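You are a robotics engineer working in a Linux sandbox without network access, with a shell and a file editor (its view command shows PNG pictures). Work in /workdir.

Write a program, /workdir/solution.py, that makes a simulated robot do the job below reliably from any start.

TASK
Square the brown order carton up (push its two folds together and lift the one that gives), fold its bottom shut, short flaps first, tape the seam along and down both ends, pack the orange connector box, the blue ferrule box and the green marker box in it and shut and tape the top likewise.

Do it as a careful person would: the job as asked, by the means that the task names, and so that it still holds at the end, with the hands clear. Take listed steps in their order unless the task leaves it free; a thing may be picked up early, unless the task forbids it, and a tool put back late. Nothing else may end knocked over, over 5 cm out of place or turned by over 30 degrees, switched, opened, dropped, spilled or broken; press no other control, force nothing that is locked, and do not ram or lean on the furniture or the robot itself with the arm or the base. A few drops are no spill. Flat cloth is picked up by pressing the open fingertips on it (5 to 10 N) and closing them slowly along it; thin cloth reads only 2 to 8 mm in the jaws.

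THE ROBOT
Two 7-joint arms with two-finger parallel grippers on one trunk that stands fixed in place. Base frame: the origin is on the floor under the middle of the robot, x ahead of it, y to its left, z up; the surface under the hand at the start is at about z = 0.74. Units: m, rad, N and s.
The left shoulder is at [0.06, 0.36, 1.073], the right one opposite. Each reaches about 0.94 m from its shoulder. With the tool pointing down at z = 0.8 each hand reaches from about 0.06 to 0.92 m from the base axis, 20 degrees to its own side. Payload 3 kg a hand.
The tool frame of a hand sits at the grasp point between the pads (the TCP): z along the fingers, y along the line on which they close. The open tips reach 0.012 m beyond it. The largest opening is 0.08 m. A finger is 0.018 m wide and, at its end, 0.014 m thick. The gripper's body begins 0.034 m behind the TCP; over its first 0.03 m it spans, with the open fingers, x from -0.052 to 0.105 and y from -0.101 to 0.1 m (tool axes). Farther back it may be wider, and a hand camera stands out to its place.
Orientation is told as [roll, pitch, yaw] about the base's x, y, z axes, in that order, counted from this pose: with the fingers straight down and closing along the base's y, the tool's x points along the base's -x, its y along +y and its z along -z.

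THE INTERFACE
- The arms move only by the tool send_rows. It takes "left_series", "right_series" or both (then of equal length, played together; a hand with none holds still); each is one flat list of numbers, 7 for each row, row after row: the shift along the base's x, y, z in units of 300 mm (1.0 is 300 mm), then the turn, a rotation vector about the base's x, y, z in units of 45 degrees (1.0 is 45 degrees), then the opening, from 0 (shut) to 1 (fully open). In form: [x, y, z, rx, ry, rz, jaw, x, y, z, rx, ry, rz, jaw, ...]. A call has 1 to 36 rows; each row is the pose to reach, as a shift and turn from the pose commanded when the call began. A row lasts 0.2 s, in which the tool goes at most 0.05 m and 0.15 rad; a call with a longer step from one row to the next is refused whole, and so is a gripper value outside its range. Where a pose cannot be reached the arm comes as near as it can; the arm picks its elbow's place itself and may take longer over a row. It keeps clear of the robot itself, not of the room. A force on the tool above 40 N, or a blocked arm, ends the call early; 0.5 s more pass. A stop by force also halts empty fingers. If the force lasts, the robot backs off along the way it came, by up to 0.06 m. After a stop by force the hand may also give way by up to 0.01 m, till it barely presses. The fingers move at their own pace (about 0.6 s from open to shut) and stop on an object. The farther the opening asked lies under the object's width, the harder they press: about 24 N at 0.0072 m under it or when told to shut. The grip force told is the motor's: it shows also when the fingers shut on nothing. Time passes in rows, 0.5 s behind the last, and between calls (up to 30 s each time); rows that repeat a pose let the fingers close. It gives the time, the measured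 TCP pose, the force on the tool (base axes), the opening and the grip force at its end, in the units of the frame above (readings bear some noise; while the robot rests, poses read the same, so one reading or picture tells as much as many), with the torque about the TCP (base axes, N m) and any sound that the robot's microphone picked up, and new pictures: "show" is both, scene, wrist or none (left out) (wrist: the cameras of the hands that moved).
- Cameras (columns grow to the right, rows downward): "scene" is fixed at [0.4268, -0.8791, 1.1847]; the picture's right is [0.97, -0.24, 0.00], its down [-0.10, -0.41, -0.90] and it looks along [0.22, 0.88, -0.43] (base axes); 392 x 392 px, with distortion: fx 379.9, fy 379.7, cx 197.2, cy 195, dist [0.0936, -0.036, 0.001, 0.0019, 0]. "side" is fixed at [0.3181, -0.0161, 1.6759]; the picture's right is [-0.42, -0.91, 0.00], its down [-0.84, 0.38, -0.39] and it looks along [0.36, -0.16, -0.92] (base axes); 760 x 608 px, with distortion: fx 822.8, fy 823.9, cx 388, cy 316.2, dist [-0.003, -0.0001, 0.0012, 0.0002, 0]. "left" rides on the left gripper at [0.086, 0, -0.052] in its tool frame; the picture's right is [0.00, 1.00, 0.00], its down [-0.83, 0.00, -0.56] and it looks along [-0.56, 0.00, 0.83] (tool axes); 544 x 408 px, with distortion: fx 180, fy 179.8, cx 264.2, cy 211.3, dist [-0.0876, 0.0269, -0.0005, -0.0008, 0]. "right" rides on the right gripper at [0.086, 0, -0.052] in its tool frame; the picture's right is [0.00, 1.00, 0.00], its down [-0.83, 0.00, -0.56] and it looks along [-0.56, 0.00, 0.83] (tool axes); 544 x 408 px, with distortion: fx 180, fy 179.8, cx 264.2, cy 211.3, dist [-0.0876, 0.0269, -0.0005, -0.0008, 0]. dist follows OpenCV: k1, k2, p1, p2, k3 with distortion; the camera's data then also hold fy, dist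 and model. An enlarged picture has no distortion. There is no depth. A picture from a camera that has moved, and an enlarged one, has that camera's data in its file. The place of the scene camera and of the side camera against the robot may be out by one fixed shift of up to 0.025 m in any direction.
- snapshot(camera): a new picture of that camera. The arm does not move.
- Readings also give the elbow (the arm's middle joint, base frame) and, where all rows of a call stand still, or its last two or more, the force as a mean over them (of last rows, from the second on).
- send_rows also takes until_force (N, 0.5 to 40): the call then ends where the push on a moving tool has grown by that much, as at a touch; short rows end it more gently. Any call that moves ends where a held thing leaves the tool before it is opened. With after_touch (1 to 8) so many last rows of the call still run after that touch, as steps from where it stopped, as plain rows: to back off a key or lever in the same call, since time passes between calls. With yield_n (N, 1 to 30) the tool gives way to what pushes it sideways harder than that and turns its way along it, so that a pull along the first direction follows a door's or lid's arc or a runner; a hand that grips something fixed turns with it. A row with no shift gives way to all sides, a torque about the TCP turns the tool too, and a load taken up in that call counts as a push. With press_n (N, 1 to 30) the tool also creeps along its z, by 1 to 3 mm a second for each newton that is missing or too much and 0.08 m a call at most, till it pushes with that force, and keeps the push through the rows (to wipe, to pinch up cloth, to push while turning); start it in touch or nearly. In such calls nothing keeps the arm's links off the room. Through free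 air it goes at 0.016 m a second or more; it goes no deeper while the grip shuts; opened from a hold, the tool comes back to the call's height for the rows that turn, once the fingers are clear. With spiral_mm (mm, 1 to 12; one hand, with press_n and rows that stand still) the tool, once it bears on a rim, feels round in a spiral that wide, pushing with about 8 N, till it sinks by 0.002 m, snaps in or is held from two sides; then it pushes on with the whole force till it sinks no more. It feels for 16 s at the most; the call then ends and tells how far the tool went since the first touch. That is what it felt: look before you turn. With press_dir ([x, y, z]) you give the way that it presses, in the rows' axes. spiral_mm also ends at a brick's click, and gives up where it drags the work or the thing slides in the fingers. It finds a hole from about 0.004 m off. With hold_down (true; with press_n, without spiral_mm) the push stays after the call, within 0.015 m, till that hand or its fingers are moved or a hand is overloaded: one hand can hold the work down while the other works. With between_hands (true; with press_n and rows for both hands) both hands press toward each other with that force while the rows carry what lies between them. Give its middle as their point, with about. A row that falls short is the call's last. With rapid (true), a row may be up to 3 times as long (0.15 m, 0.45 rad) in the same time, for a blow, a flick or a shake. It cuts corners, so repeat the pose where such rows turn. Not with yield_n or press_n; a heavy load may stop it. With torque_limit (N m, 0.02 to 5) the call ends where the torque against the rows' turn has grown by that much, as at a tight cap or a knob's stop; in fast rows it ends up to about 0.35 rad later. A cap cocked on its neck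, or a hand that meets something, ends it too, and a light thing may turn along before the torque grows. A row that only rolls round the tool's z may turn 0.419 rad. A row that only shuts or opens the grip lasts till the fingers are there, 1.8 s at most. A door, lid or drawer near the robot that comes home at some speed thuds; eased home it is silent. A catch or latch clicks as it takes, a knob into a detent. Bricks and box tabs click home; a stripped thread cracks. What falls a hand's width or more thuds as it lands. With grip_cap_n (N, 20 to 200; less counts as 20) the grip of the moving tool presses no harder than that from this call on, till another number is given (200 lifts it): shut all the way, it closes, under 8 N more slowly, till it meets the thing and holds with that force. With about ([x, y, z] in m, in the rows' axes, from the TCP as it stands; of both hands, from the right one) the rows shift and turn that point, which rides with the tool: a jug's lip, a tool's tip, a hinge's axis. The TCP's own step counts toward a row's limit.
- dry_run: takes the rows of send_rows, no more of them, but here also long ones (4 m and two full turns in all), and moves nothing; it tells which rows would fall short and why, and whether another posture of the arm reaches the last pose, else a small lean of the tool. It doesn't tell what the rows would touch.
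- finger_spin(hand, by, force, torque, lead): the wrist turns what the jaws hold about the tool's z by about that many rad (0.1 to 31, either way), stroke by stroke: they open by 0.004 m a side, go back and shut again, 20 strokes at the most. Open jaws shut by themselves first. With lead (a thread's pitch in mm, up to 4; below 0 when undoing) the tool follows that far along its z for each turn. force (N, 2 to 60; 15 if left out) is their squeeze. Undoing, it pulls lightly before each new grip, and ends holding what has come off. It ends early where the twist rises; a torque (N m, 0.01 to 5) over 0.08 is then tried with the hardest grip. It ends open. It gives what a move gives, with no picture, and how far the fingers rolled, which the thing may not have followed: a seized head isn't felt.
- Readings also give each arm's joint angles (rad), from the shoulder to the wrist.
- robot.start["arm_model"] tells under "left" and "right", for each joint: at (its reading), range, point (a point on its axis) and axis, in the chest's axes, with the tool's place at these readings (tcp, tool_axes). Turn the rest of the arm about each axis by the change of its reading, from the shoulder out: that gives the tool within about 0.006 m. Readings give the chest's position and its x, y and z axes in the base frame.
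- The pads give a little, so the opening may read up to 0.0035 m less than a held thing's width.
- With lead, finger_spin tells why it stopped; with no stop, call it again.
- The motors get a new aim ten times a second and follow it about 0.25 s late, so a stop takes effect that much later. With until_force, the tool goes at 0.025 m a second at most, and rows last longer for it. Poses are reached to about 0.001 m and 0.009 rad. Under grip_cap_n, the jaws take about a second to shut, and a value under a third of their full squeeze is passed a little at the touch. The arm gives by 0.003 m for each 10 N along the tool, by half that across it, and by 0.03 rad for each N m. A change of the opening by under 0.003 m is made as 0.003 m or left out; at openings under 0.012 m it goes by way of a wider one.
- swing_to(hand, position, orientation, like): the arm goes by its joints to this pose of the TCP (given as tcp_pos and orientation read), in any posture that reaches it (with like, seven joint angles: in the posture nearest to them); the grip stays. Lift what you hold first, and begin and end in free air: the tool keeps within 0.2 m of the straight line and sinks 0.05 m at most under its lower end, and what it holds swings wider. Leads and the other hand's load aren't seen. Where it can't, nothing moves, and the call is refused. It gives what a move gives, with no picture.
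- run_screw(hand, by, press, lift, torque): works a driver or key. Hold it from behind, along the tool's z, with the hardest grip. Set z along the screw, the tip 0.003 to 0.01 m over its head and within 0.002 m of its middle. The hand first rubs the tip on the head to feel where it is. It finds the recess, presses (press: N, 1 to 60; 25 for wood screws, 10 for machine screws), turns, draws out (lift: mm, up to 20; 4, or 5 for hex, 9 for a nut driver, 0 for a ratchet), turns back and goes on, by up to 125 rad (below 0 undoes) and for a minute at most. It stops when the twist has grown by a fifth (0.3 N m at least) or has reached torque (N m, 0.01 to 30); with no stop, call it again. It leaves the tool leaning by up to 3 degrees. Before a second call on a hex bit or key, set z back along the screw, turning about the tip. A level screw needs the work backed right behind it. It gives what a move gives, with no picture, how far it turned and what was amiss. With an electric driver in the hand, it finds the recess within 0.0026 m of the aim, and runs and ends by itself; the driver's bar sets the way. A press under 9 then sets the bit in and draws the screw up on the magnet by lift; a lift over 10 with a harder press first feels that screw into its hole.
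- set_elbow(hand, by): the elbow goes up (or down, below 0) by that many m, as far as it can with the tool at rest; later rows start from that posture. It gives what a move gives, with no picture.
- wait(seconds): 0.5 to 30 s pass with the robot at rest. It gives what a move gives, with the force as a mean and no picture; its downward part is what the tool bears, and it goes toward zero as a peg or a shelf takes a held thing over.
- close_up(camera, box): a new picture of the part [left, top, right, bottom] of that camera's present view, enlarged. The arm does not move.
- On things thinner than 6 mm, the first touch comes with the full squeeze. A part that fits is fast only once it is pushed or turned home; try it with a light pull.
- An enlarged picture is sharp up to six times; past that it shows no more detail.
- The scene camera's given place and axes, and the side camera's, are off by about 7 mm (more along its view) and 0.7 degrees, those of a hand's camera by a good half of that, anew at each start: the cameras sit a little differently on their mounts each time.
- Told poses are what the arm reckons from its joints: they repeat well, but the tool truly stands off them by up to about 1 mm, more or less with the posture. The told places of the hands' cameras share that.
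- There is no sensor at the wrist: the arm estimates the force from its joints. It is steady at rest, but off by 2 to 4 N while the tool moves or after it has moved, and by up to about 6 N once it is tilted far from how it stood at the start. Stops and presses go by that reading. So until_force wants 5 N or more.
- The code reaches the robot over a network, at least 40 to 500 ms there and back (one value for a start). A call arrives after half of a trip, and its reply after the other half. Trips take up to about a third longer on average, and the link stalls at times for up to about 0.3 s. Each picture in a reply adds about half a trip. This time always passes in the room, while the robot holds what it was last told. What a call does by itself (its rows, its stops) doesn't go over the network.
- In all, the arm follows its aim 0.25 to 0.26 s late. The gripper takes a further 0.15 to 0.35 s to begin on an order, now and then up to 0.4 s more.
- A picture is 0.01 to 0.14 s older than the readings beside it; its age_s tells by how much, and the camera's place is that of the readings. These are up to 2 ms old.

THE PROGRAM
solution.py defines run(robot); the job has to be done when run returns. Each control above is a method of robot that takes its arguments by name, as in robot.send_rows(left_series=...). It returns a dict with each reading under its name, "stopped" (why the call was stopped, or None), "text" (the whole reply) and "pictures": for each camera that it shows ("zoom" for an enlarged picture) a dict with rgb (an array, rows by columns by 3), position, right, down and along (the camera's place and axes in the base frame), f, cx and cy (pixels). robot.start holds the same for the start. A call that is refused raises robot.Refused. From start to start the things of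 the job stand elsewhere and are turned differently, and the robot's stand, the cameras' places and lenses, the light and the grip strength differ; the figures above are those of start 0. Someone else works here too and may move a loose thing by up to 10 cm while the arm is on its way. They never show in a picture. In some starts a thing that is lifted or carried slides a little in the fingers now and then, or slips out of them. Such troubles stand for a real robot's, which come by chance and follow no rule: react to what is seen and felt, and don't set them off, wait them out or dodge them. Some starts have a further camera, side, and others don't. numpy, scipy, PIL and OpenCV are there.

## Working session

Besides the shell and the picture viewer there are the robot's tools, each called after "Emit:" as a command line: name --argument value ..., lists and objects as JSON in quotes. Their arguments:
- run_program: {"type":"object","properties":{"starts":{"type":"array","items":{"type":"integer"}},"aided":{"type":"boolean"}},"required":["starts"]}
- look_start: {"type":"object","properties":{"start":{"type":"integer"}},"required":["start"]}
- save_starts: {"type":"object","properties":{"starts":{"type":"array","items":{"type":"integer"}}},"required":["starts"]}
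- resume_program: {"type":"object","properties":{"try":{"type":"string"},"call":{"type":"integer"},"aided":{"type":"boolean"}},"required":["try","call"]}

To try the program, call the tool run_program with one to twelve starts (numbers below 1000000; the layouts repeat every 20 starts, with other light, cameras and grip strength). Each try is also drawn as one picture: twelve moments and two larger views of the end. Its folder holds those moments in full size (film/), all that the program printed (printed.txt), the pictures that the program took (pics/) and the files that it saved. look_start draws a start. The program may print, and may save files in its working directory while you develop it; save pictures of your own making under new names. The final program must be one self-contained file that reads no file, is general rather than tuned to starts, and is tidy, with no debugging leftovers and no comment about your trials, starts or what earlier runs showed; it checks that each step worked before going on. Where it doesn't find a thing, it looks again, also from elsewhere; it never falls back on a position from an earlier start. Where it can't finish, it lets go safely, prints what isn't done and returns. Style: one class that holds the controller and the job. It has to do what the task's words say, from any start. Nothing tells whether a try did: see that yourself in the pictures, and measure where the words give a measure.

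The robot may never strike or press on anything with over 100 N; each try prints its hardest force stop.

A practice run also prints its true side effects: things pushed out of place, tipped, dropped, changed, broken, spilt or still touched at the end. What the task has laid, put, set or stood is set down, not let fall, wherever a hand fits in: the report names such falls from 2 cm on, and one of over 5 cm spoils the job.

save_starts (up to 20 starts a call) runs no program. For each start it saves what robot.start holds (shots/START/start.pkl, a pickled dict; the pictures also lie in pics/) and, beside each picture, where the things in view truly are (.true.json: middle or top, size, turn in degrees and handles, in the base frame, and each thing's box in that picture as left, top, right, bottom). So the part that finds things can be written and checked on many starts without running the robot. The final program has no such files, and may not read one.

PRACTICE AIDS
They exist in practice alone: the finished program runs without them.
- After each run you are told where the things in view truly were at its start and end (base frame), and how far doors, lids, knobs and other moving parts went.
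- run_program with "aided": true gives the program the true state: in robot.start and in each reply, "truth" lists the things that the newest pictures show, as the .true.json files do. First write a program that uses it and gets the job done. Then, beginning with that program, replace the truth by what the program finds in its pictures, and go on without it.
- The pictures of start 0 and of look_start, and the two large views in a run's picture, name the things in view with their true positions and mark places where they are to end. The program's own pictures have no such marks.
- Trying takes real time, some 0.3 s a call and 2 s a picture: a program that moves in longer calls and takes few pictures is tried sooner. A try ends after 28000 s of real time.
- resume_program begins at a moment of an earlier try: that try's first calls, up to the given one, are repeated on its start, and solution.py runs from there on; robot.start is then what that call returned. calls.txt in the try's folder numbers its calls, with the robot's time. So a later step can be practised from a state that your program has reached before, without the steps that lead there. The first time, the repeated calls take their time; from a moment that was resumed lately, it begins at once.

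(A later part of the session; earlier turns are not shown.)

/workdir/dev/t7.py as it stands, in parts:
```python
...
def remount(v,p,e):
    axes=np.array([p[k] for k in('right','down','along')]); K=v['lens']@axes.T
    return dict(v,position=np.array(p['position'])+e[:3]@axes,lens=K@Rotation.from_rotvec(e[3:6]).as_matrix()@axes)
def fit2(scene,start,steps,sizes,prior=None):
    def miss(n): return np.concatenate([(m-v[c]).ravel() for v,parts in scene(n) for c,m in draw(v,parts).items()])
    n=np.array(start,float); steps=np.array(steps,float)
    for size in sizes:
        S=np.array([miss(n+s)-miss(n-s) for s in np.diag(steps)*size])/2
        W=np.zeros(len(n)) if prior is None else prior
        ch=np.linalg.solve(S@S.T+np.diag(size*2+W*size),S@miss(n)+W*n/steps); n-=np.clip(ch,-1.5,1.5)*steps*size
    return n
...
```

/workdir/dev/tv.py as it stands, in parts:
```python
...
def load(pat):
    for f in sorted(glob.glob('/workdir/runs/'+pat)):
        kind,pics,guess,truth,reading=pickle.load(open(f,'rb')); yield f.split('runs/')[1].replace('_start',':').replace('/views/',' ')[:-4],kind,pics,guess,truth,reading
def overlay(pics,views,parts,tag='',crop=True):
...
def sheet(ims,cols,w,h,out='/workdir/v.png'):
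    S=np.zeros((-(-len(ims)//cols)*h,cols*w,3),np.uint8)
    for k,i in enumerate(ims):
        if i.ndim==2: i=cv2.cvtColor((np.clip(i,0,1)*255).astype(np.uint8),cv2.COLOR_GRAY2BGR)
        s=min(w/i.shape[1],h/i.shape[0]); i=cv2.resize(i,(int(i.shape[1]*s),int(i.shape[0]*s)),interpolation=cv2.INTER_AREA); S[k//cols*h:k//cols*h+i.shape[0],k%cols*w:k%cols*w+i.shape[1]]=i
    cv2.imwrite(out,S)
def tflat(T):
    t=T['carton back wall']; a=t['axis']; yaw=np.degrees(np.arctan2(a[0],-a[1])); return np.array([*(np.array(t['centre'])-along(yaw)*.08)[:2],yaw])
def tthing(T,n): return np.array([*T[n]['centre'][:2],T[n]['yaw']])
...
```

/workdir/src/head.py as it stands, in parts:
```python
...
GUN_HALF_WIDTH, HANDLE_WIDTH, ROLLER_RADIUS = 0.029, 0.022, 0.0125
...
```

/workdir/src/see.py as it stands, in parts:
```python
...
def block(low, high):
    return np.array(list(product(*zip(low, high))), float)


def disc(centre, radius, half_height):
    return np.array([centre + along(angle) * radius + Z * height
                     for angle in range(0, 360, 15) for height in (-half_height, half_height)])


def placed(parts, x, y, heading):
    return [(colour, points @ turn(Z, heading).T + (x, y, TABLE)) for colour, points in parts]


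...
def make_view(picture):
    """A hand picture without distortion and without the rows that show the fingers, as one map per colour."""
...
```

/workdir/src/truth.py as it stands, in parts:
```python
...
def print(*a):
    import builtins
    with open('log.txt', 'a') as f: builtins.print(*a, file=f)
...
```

Emit:
run_program --starts '[10,13,3,4,17,38]' --aided true

```text
start 10: the program ran to its end; ended at 21 s after 17 calls; force stops 0; side effects: none; picture: runs/044_start10/film.png
truly, at the start (base frame, m): brown order carton middle [0.425, -0.161, 0.742], turned 8.0 degrees; orange connector box middle [0.448, 0.199, 0.76], turned 109.0 degrees; brown order carton inside top [0.431, -0.205, 0.823], turned 8.0 degrees; blue ferrule box middle [0.418, 0.071, 0.758], turned -64.0 degrees; green marker box middle [0.62, 0.143, 0.756], turned -21.0 degrees; brown order carton front bottom flap middle [0.437, -0.251, 0.742], turned to 0.0 degrees (shut 90.0, open 0.0); brown order carton left bottom flap middle [0.407, -0.252, 0.748], turned to 0.0 degrees (shut 90.0, open 0.0); brown order carton back bottom flap middle [0.596, -0.23, 0.751], turned to 0.0 degrees (shut 90.0, open 0.0); brown order carton back top flap middle [0.571, -0.049, 0.751], turned to 0.0 degrees (shut 90.0, open 0.0); brown order carton left wall middle [0.395, -0.165, 0.748], turned to 2.0 degrees (shut 90.0, open 0.0); brown order carton right top flap middle [0.601, -0.048, 0.745], turned to -0.0 degrees (shut 90.0, open 0.0); brown order carton back wall middle [0.583, -0.139, 0.751], turned to 178.0 degrees (shut 90.0, open 0.0); brown order carton right bottom flap middle [0.625, -0.222, 0.745], turned to -0.0 degrees (shut 90.0, open 0.0); brown order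 carton left top flap middle [0.383, -0.078, 0.748], turned to 0.0 degrees (shut 90.0, open 0.0); brown order carton front top flap middle [0.412, -0.07, 0.742], turned to 0.0 degrees (shut 90.0, open 0.0); carton leaflet middle [0.857, -0.126, 0.873], turned -85.0 degrees
truly, at the end (base frame, m): brown order carton middle [0.425, -0.161, 0.742], turned 8.0 degrees; orange connector box middle [0.448, 0.199, 0.76], turned 109.0 degrees; brown order carton inside top [0.431, -0.205, 0.823], turned 8.0 degrees; blue ferrule box middle [0.418, 0.071, 0.758], turned -64.0 degrees; green marker box middle [0.62, 0.143, 0.756], turned -21.0 degrees; blue tape gun middle [0.417, -0.598, 0.769], turned 2.0 degrees; brown order carton left bottom flap middle [0.407, -0.252, 0.748], turned to 0.0 degrees (shut 90.0, open 0.0); brown order carton front bottom flap middle [0.437, -0.251, 0.742], turned to 0.0 degrees (shut 90.0, open 0.0); brown order carton back top flap middle [0.571, -0.049, 0.751], turned to 0.0 degrees (shut 90.0, open 0.0); brown order carton front top flap middle [0.412, -0.07, 0.742], turned to 0.0 degrees (shut 90.0, open 0.0); brown order carton left top flap middle [0.383, -0.078, 0.748], turned to 0.0 degrees (shut 90.0, open 0.0)
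truly, parts that move: brown order carton front bottom flap turns from 90 (shut) to 0 (open) degrees: 0 at the start, 0 to 0 on the way, 0 at the end; brown order carton left bottom flap turns from 90 (shut) to 0 (open) degrees: 0 at the start, 0 to 0 on the way, 0 at the end; brown order carton back bottom flap turns from 90 (shut) to 0 (open) degrees: 0 at the start, 0 to 0 on the way, 0 at the end; brown order carton back top flap turns from 90 (shut) to 0 (open) degrees: 0 at the start, 0 to 0 on the way, 0 at the end; brown order carton left wall turns from 90 (shut) to 0 (open) degrees: 2 at the start, 2 to 2 on the way, 2 at the end; brown order carton right top flap turns from 90 (shut) to 0 (open) degrees: -0 at the start, -0 to -0 on the way, -0 at the end; brown order carton back wall turns from 90 (shut) to 0 (open) degrees: 178 at the start, 178 to 178 on the way, 178 at the end; brown order carton right bottom flap turns from 90 (shut) to 0 (open) degrees: -0 at the start, -0 to -0 on the way, -0 at the end

start 13: the program ran to its end; ended at 21 s after 17 calls; force stops 0; side effects: none; picture: runs/044_start13/film.png
truly, at the start (base frame, m): brown order carton middle [0.485, -0.055, 0.742], turned -119.0 degrees; orange connector box middle [0.301, 0.18, 0.76], turned -148.0 degrees; brown order carton inside top [0.446, -0.034, 0.823], turned -119.0 degrees; blue ferrule box middle [0.347, 0.306, 0.758], turned -150.0 degrees; green marker box middle [0.533, 0.243, 0.756], turned -112.0 degrees; carton leaflet middle [0.823, -0.071, 0.873], turned -95.0 degrees; brown order carton left top flap middle [0.576, -0.072, 0.748], turned to 0.0 degrees (shut 90.0, open 0.0); brown order carton front top flap middle [0.565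, -0.1, 0.742], turned to 0.0 degrees (shut 90.0, open 0.0); brown order carton left wall middle [0.5, -0.029, 0.748], turned to 2.0 degrees (shut 90.0, open 0.0); brown order carton back top flap middle [0.487, -0.24, 0.751], turned to 0.0 degrees (shut 90.0, open 0.0); brown order carton left bottom flap middle [0.423, 0.013, 0.748], turned to 0.0 degrees (shut 90.0, open 0.0); brown order carton back wall middle [0.407, -0.195, 0.751], turned to 178.0 degrees (shut 90.0, open 0.0); brown order carton front bottom flap middle [0.405, -0.011, 0.742], turned to 0.0 degrees (shut 90.0, open 0.0); blue tape gun middle [0.499, -0.414, 0.769], turned 7.0 degrees; brown order carton back bottom flap middle [0.327, -0.151, 0.751], turned to 0.0 degrees (shut 90.0, open 0.0)
truly, at the end (base frame, m): brown order carton middle [0.485, -0.055, 0.742], turned -119.0 degrees; orange connector box middle [0.301, 0.18, 0.76], turned -148.0 degrees; brown order carton inside top [0.446, -0.034, 0.823], turned -119.0 degrees; blue ferrule box middle [0.347, 0.306, 0.758], turned -150.0 degrees; green marker box middle [0.533, 0.243, 0.756], turned -112.0 degrees; blue tape gun middle [0.499, -0.414, 0.769], turned 7.0 degrees; brown order carton right top flap middle [0.469, -0.264, 0.745], turned to -0.0 degrees (shut 90.0, open 0.0); brown order carton back top flap middle [0.487, -0.24, 0.751], turned to 0.0 degrees (shut 90.0, open 0.0); brown order carton right wall middle [0.392, -0.222, 0.745], turned to 2.0 degrees (shut 90.0, open 0.0); brown order carton back wall middle [0.407, -0.195, 0.751], turned to 178.0 degrees (shut 90.0, open 0.0); brown order carton right bottom flap middle [0.316, -0.179, 0.745], turned to -0.0 degrees (shut 90.0, open 0.0); brown order carton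 back bottom flap middle [0.327, -0.151, 0.751], turned to 0.0 degrees (shut 90.0, open 0.0); brown order carton left bottom flap middle [0.423, 0.013, 0.748], turned to 0.0 degrees (shut 90.0, open 0.0); brown order carton front top flap middle [0.565, -0.1, 0.742], turned to 0.0 degrees (shut 90.0, open 0.0); brown order carton left wall middle [0.5, -0.029, 0.748], turned to 2.0 degrees (shut 90.0, open 0.0); brown order carton front bottom flap middle [0.405, -0.011, 0.742], turned to 0.0 degrees (shut 90.0, open 0.0)
truly, parts that move: brown order carton left top flap turns from 90 (shut) to 0 (open) degrees: 0 at the start, 0 to 0 on the way, 0 at the end; brown order carton front top flap turns from 90 (shut) to 0 (open) degrees: 0 at the start, 0 to 0 on the way, 0 at the end; brown order carton left wall turns from 90 (shut) to 0 (open) degrees: 2 at the start, 2 to 2 on the way, 2 at the end; brown order carton back top flap turns from 90 (shut) to 0 (open) degrees: 0 at the start, 0 to 0 on the way, 0 at the end; brown order carton left bottom flap turns from 90 (shut) to 0 (open) degrees: 0 at the start, 0 to 0 on the way, 0 at the end; brown order carton back wall turns from 90 (shut) to 0 (open) degrees: 178 at the start, 178 to 178 on the way, 178 at the end; brown order carton front bottom flap turns from 90 (shut) to 0 (open) degrees: 0 at the start, 0 to 0 on the way, 0 at the end; brown order carton back bottom flap turns from 90 (shut) to 0 (open) degrees: 0 at the start, 0 to 0 on the way, 0 at the end

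start 3: the program ran to its end; ended at 20 s after 17 calls; force stops 0; side effects: none; picture: runs/044_start3/film.png
truly, at the start (base frame, m): brown order carton middle [0.379, -0.024, 0.742], turned -72.0 degrees; orange connector box middle [0.366, 0.286, 0.76], turned -137.0 degrees; brown order carton inside top [0.336, -0.038, 0.823], turned -72.0 degrees; blue ferrule box middle [0.354, 0.166, 0.758], turned -137.0 degrees; green marker box middle [0.596, 0.235, 0.756], turned 120.0 degrees; carton leaflet middle [0.786, -0.177, 0.873], turned -101.0 degrees; brown order carton back top flap middle [0.514, -0.149, 0.751], turned to 0.0 degrees (shut 90.0, open 0.0); brown order carton back wall middle [0.427, -0.177, 0.751], turned to 178.0 degrees (shut 90.0, open 0.0); blue tape gun middle [0.45, -0.421, 0.769], turned 5.0 degrees; brown order carton front top flap middle [0.466, 0.003, 0.742], turned to 0.0 degrees (shut 90.0, open 0.0); brown order carton back bottom flap middle [0.34, -0.204, 0.751], turned to 0.0 degrees (shut 90.0, open 0.0); brown order carton left top flap middle [0.453, 0.031, 0.748], turned to 0.0 degrees (shut 90.0, open 0.0); brown order carton left wall middle [0.37, 0.005, 0.748], turned to 2.0 degrees (shut 90.0, open 0.0)
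truly, at the end (base frame, m): orange connector box middle [0.366, 0.286, 0.76], turned -137.0 degrees; brown order carton inside top [0.336, -0.038, 0.823], turned -72.0 degrees; blue ferrule box middle [0.354, 0.166, 0.758], turned -137.0 degrees; green marker box middle [0.596, 0.235, 0.756], turned 120.0 degrees; blue tape gun middle [0.45, -0.421, 0.769], turned 5.0 degrees; brown order carton right bottom flap middle [0.353, -0.232, 0.745], turned to -0.0 degrees (shut 90.0, open 0.0); brown order carton right wall middle [0.436, -0.205, 0.745], turned to 2.0 degrees (shut 90.0, open 0.0); brown order carton back bottom flap middle [0.34, -0.204, 0.751], turned to 0.0 degrees (shut 90.0, open 0.0); brown order carton back wall middle [0.427, -0.177, 0.751], turned to 178.0 degrees (shut 90.0, open 0.0); brown order carton right top flap middle [0.519, -0.179, 0.745], turned to -0.0 degrees (shut 90.0, open 0.0); brown order carton back top flap middle [0.514, -0.149, 0.751], turned to 0.0 degrees (shut 90.0, open 0.0); brown order carton left top flap middle [0.453, 0.031, 0.748], turned to 0.0 degrees (shut 90.0, open 0.0); brown order carton front top flap middle [0.466, 0.003, 0.742], turned to 0.0 degrees (shut 90.0, open 0.0); brown order carton left wall middle [0.37, 0.005, 0.748], turned to 2.0 degrees (shut 90.0, open 0.0); brown order carton front bottom flap middle [0.292, -0.052, 0.742], turned to 0.0 degrees (shut 90.0, open 0.0); brown order carton left bottom flap middle [0.286, -0.022, 0.748], turned to 0.0 degrees (shut 90.0, open 0.0)
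truly, parts that move: brown order carton back top flap turns from 90 (shut) to 0 (open) degrees: 0 at the start, 0 to 0 on the way, 0 at the end; brown order carton back wall turns from 90 (shut) to 0 (open) degrees: 178 at the start, 178 to 178 on the way, 178 at the end; brown order carton front top flap turns from 90 (shut) to 0 (open) degrees: 0 at the start, 0 to 0 on the way, 0 at the end; brown order carton back bottom flap turns from 90 (shut) to 0 (open) degrees: 0 at the start, 0 to 0 on the way, 0 at the end; brown order carton left top flap turns from 90 (shut) to 0 (open) degrees: 0 at the start, 0 to 0 on the way, 0 at the end; brown order carton left wall turns from 90 (shut) to 0 (open) degrees: 2 at the start, 2 to 2 on the way, 2 at the end; brown order carton left bottom flap turns from 90 (shut) to 0 (open) degrees: 0 at the start, 0 to 0 on the way, 0 at the end; brown order carton front bottom flap turns from 90 (shut) to 0 (open) degrees: 0 at the start, 0 to 0 on the way, 0 at the end

start 4: the program ran to its end; ended at 19 s after 17 calls; force stops 0; side effects: none; picture: runs/044_start4/film.png
truly, at the start (base frame, m): brown order carton middle [0.61, -0.179, 0.742], turned -79.0 degrees; orange connector box middle [0.464, 0.026, 0.76], turned 154.0 degrees; brown order carton inside top [0.567, -0.188, 0.823], turned -79.0 degrees; blue ferrule box middle [0.75, 0.095, 0.758], turned 93.0 degrees; green marker box middle [0.61, 0.067, 0.756], turned -43.0 degrees; brown order carton back bottom flap middle [0.552, -0.353, 0.751], turned to 0.0 degrees (shut 90.0, open 0.0); brown order carton right bottom flap middle [0.561, -0.382, 0.745], turned to -0.0 degrees (shut 90.0, open 0.0); brown order carton back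 wall middle [0.641, -0.336, 0.751], turned to 178.0 degrees (shut 90.0, open 0.0); brown order carton front bottom flap middle [0.521, -0.197, 0.742], turned to 0.0 degrees (shut 90.0, open 0.0); blue tape gun middle [0.593, -0.562, 0.769], turned 22.0 degrees; brown order carton left bottom flap middle [0.519, -0.166, 0.748], turned to 0.0 degrees (shut 90.0, open 0.0); brown order carton back top flap middle [0.731, -0.318, 0.751], turned to 0.0 degrees (shut 90.0, open 0.0); brown order carton right top flap middle [0.733, -0.348, 0.745], turned to -0.0 degrees (shut 90.0, open 0.0); brown order carton left wall middle [0.605, -0.149, 0.748], turned to 2.0 degrees (shut 90.0, open 0.0); brown order carton front top flap middle [0.7, -0.161, 0.742], turned to 0.0 degrees (shut 90.0, open 0.0); brown order carton left top flap middle [0.69, -0.132, 0.748], turned to 0.0 degrees (shut 90.0, open 0.0)
truly, at the end (base frame, m): brown order carton middle [0.61, -0.179, 0.742], turned -79.0 degrees; orange connector box middle [0.464, 0.026, 0.76], turned 154.0 degrees; brown order carton inside top [0.567, -0.188, 0.823], turned -79.0 degrees; blue ferrule box middle [0.75, 0.095, 0.758], turned 93.0 degrees; green marker box middle [0.61, 0.067, 0.756], turned -43.0 degrees; blue tape gun middle [0.593, -0.562, 0.769], turned 22.0 degrees; brown order carton right bottom flap middle [0.561, -0.382, 0.745], turned to -0.0 degrees (shut 90.0, open 0.0); brown order carton back bottom flap middle [0.552, -0.353, 0.751], turned to 0.0 degrees (shut 90.0, open 0.0); brown order carton back wall middle [0.641, -0.336, 0.751], turned to 178.0 degrees (shut 90.0, open 0.0); brown order carton right top flap middle [0.733, -0.348, 0.745], turned to -0.0 degrees (shut 90.0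, open 0.0); brown order carton back top flap middle [0.731, -0.318, 0.751], turned to 0.0 degrees (shut 90.0, open 0.0); brown order carton front bottom flap middle [0.521, -0.197, 0.742], turned to 0.0 degrees (shut 90.0, open 0.0); carton leaflet middle [0.899, -0.306, 0.873], turned -97.0 degrees; brown order carton left bottom flap middle [0.519, -0.166, 0.748], turned to 0.0 degrees (shut 90.0, open 0.0)
truly, parts that move: brown order carton back bottom flap turns from 90 (shut) to 0 (open) degrees: 0 at the start, 0 to 0 on the way, 0 at the end; brown order carton right bottom flap turns from 90 (shut) to 0 (open) degrees: -0 at the start, -0 to -0 on the way, -0 at the end; brown order carton back wall turns from 90 (shut) to 0 (open) degrees: 178 at the start, 178 to 178 on the way, 178 at the end; brown order carton front bottom flap turns from 90 (shut) to 0 (open) degrees: 0 at the start, 0 to 0 on the way, 0 at the end; brown order carton left bottom flap turns from 90 (shut) to 0 (open) degrees: 0 at the start, 0 to 0 on the way, 0 at the end; brown order carton back top flap turns from 90 (shut) to 0 (open) degrees: 0 at the start, 0 to 0 on the way, 0 at the end; brown order carton right top flap turns from 90 (shut) to 0 (open) degrees: -0 at the start, -0 to -0 on the way, -0 at the end; brown order carton left wall turns from 90 (shut) to 0 (open) degrees: 2 at the start, 2 to 2 on the way, 2 at the end

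start 17: the program ran to its end; ended at 20 s after 17 calls; force stops 0; side effects: none; picture: runs/044_start17/film.png
truly, at the start (base frame, m): brown order carton middle [0.394, -0.118, 0.742], turned -100.0 degrees; orange connector box middle [0.446, 0.136, 0.76], turned -171.0 degrees; brown order carton inside top [0.351, -0.11, 0.823], turned -100.0 degrees; blue ferrule box middle [0.326, 0.223, 0.758], turned 141.0 degrees; green marker box middle [0.649, 0.158, 0.756], turned 18.0 degrees; brown order carton back top flap middle [0.456, -0.292, 0.751], turned to 0.0 degrees (shut 90.0, open 0.0); brown order carton front top flap middle [0.484, -0.134, 0.742], turned to 0.0 degrees (shut 90.0, open 0.0); brown order carton back wall middle [0.366, -0.275, 0.751], turned to 178.0 degrees (shut 90.0, open 0.0); brown order carton left top flap middle [0.486, -0.104, 0.748], turned to 0.0 degrees (shut 90.0, open 0.0); carton leaflet middle [0.723, -0.205, 0.873], turned -90.0 degrees; brown order carton left wall middle [0.4, -0.088, 0.748], turned to 2.0 degrees (shut 90.0, open 0.0); brown order carton back bottom flap middle [0.276, -0.259, 0.751], turned to 0.0 degrees (shut 90.0, open 0.0); brown order carton front bottom flap middle [0.305, -0.102, 0.742], turned to 0.0 degrees (shut 90.0, open 0.0); brown order carton left bottom flap middle [0.314, -0.073, 0.748], turned to 0.0 degrees (shut 90.0, open 0.0); blue tape gun middle [0.454, -0.494, 0.769], turned -1.0 degrees
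truly, at the end (base frame, m): brown order carton middle [0.394, -0.118, 0.742], turned -100.0 degrees; orange connector box middle [0.446, 0.136, 0.76], turned -171.0 degrees; brown order carton inside top [0.351, -0.11, 0.823], turned -100.0 degrees; blue ferrule box middle [0.326, 0.223, 0.758], turned 141.0 degrees; green marker box middle [0.649, 0.158, 0.756], turned 18.0 degrees; blue tape gun middle [0.454, -0.494, 0.769], turned -1.0 degrees; brown order carton right top flap middle [0.446, -0.321, 0.745], turned to -0.0 degrees (shut 90.0, open 0.0); brown order carton right wall middle [0.36, -0.305, 0.745], turned to 2.0 degrees (shut 90.0, open 0.0); brown order carton back top flap middle [0.456, -0.292, 0.751], turned to 0.0 degrees (shut 90.0, open 0.0); brown order carton back wall middle [0.366, -0.275, 0.751], turned to 178.0 degrees (shut 90.0, open 0.0); brown order carton right bottom flap middle [0.274, -0.289, 0.745], turned to -0.0 degrees (shut 90.0, open 0.0); brown order carton back bottom flap middle [0.276, -0.259, 0.751], turned to 0.0 degrees (shut 90.0, open 0.0); brown order carton front top flap middle [0.484, -0.134, 0.742], turned to 0.0 degrees (shut 90.0, open 0.0); brown order carton left top flap middle [0.486, -0.104, 0.748], turned to 0.0 degrees (shut 90.0, open 0.0); brown order carton left wall middle [0.4, -0.088, 0.748], turned to 2.0 degrees (shut 90.0, open 0.0); carton leaflet middle [0.723, -0.205, 0.873], turned -90.0 degrees
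truly, parts that move: brown order carton back top flap turns from 90 (shut) to 0 (open) degrees: 0 at the start, 0 to 0 on the way, 0 at the end; brown order carton front top flap turns from 90 (shut) to 0 (open) degrees: 0 at the start, 0 to 0 on the way, 0 at the end; brown order carton back wall turns from 90 (shut) to 0 (open) degrees: 178 at the start, 178 to 178 on the way, 178 at the end; brown order carton left top flap turns from 90 (shut) to 0 (open) degrees: 0 at the start, 0 to 0 on the way, 0 at the end; brown order carton left wall turns from 90 (shut) to 0 (open) degrees: 2 at the start, 2 to 2 on the way, 2 at the end; brown order carton back bottom flap turns from 90 (shut) to 0 (open) degrees: 0 at the start, 0 to 0 on the way, 0 at the end; brown order carton front bottom flap turns from 90 (shut) to 0 (open) degrees: 0 at the start, 0 to 0 on the way, 0 at the end; brown order carton left bottom flap turns from 90 (shut) to 0 (open) degrees: 0 at the start, 0 to 0 on the way, 0 at the end

start 38: the program ran to its end; ended at 20 s after 17 calls; force stops 0; side effects: none; picture: runs/044_start38/film.png
truly, at the start (base frame, m): brown order carton middle [0.549, -0.192, 0.742], turned -91.0 degrees; orange connector box middle [0.489, 0.146, 0.76], turned 115.0 degrees; brown order carton inside top [0.504, -0.191, 0.823], turned -91.0 degrees; blue ferrule box middle [0.344, 0.098, 0.758], turned -116.0 degrees; green marker box middle [0.592, 0.098, 0.756], turned -107.0 degrees; brown order carton back wall middle [0.546, -0.352, 0.751], turned to 178.0 degrees (shut 90.0, open 0.0); brown order carton back top flap middle [0.637, -0.354, 0.751], turned to 0.0 degrees (shut 90.0, open 0.0); brown order carton back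 bottom flap middle [0.454, -0.35, 0.751], turned to 0.0 degrees (shut 90.0, open 0.0); brown order carton front top flap middle [0.64, -0.194, 0.742], turned to 0.0 degrees (shut 90.0, open 0.0); brown order carton left wall middle [0.55, -0.162, 0.748], turned to 2.0 degrees (shut 90.0, open 0.0); brown order carton left top flap middle [0.637, -0.164, 0.748], turned to 0.0 degrees (shut 90.0, open 0.0); brown order carton front bottom flap middle [0.458, -0.19, 0.742], turned to 0.0 degrees (shut 90.0, open 0.0); brown order carton left bottom flap middle [0.462, -0.16, 0.748], turned to 0.0 degrees (shut 90.0, open 0.0); carton leaflet middle [0.851, -0.245, 0.873], turned -109.0 degrees; blue tape gun middle [0.535, -0.606, 0.769], turned 18.0 degrees
truly, at the end (base frame, m): brown order carton middle [0.549, -0.192, 0.742], turned -91.0 degrees; orange connector box middle [0.489, 0.146, 0.76], turned 115.0 degrees; brown order carton inside top [0.504, -0.191, 0.823], turned -91.0 degrees; blue ferrule box middle [0.344, 0.098, 0.758], turned -116.0 degrees; green marker box middle [0.592, 0.098, 0.756], turned -107.0 degrees; blue tape gun middle [0.535, -0.606, 0.769], turned 18.0 degrees; brown order carton right wall middle [0.545, -0.382, 0.745], turned to 2.0 degrees (shut 90.0, open 0.0); brown order carton right bottom flap middle [0.457, -0.38, 0.745], turned to -0.0 degrees (shut 90.0, open 0.0); brown order carton right top flap middle [0.632, -0.384, 0.745], turned to -0.0 degrees (shut 90.0, open 0.0); brown order carton back wall middle [0.546, -0.352, 0.751], turned to 178.0 degrees (shut 90.0, open 0.0); brown order carton back bottom flap middle [0.454, -0.35, 0.751], turned to 0.0 degrees (shut 90.0, open 0.0); brown order carton back top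 flap middle [0.637, -0.354, 0.751], turned to 0.0 degrees (shut 90.0, open 0.0)
truly, parts that move: brown order carton back wall turns from 90 (shut) to 0 (open) degrees: 178 at the start, 178 to 178 on the way, 178 at the end; brown order carton back top flap turns from 90 (shut) to 0 (open) degrees: 0 at the start, 0 to 0 on the way, 0 at the end; brown order carton back bottom flap turns from 90 (shut) to 0 (open) degrees: 0 at the start, 0 to 0 on the way, 0 at the end; brown order carton front top flap turns from 90 (shut) to 0 (open) degrees: 0 at the start, 0 to 0 on the way, 0 at the end; brown order carton left wall turns from 90 (shut) to 0 (open) degrees: 2 at the start, 2 to 2 on the way, 2 at the end; brown order carton left top flap turns from 90 (shut) to 0 (open) degrees: 0 at the start, 0 to 0 on the way, 0 at the end; brown order carton front bottom flap turns from 90 (shut) to 0 (open) degrees: 0 at the start, 0 to 0 on the way, 0 at the end; brown order carton left bottom flap turns from 90 (shut) to 0 (open) degrees: 0 at the start, 0 to 0 on the way, 0 at the end
```

```bash
cd /workdir && cat > dev/t11.py <<'E'
__name__='x'; exec(open('/workdir/dev/t7.py').read())
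R={k.split('start')[1]:v for k,v in pickle.load(open('/workdir/dev/ref.pkl','rb')).items()}
G=[];F=[]
for pat in ('044*/views/*','042*/views/*gun*','042*/views/*flat*','039*/views/*flat*'):
  for tag,kind,pics,guess,T,r in load(pat):
    E=R[tag.split(':')[1].split()[0]]; hs=[1] if kind=='gun' else [0,1]*4
    for p,h in zip(pics,hs):
        v=remount(make_view(p),p,E[6*h:6*h+6])
        if kind in('gun','all') and h==1: G.append((v,tthing(T,'blue tape gun'),p))
        if kind in('flat','all'): F.append((v,tflat(T),p))
def gm(x0,x1,y0,y1,hz,cx,cy,r,hh,r2,z2,rx,ry,rr):
    parts=[('orange',disc(np.array([rx,ry,0]),rr,.024)),('blue',block((x0,y0,-hz),(x1,y1,hz))),('orange',disc(np.array([cx,cy,0]),r,hh)),('blue',disc(np.array([cx,cy,z2]),r2,.002))]
    return [(c,p+Z*GUN_HALF_WIDTH) for c,p in parts]
s0=(-.1535,-.028,-.028,-.006,.014,.033,.01,.053,.024,.036,.026,.14,-.05,.0125)
G=G[::2]
n=fit2(lambda n:[(v,placed(gm(*n),*t)) for v,t,p in G],s0,[.001]*14,(3,2,2,1,1)); print(np.array(s0)*1000,'\n',n*1000)
def fm(a,b,w,za,zb,ha,hb): return [('card',np.vstack([block((a,-w,za-ha),(a,w,za)),block((b,-w,zb-hb),(b,w,zb)),block((-.03,-w,zb),(-.03,w,zb))]))]
F=F[::2]; s1=(-.19,.19,.13,.007,.013,.004,.004)
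m=fit2(lambda n:[(v,placed(fm(*n),*t)) for v,t,p in F],s1,[.001]*7,(3,2,2,1,1)); print(np.array(s1)*1000,'\n',m*1000)
ims=[]
for v,t,p in G[2:20:2]: ims+=overlay([p],[v],placed(gm(*n),*t))
for v,t,p in F[:6]: ims+=overlay([p],[v],placed(fm(*m),*t))
sheet(ims,5,310,300)
E
python dev/t11.py
```

```text
[-153.5  -28.   -28.    -6.    14.    33.    10.    53.    24.    36.    26.   140.   -50.    12.5] 
 [-154.2  -26.   -28.7   -6.5   14.    36.4    9.3   51.5   23.5   36.6   24.8  138.1  -50.     6.3]
[-190.  190.  130.    7.   13.    4.    4.] 
 [-188.4  190.   130.3    4.7   12.5    1.7    6.3]
```

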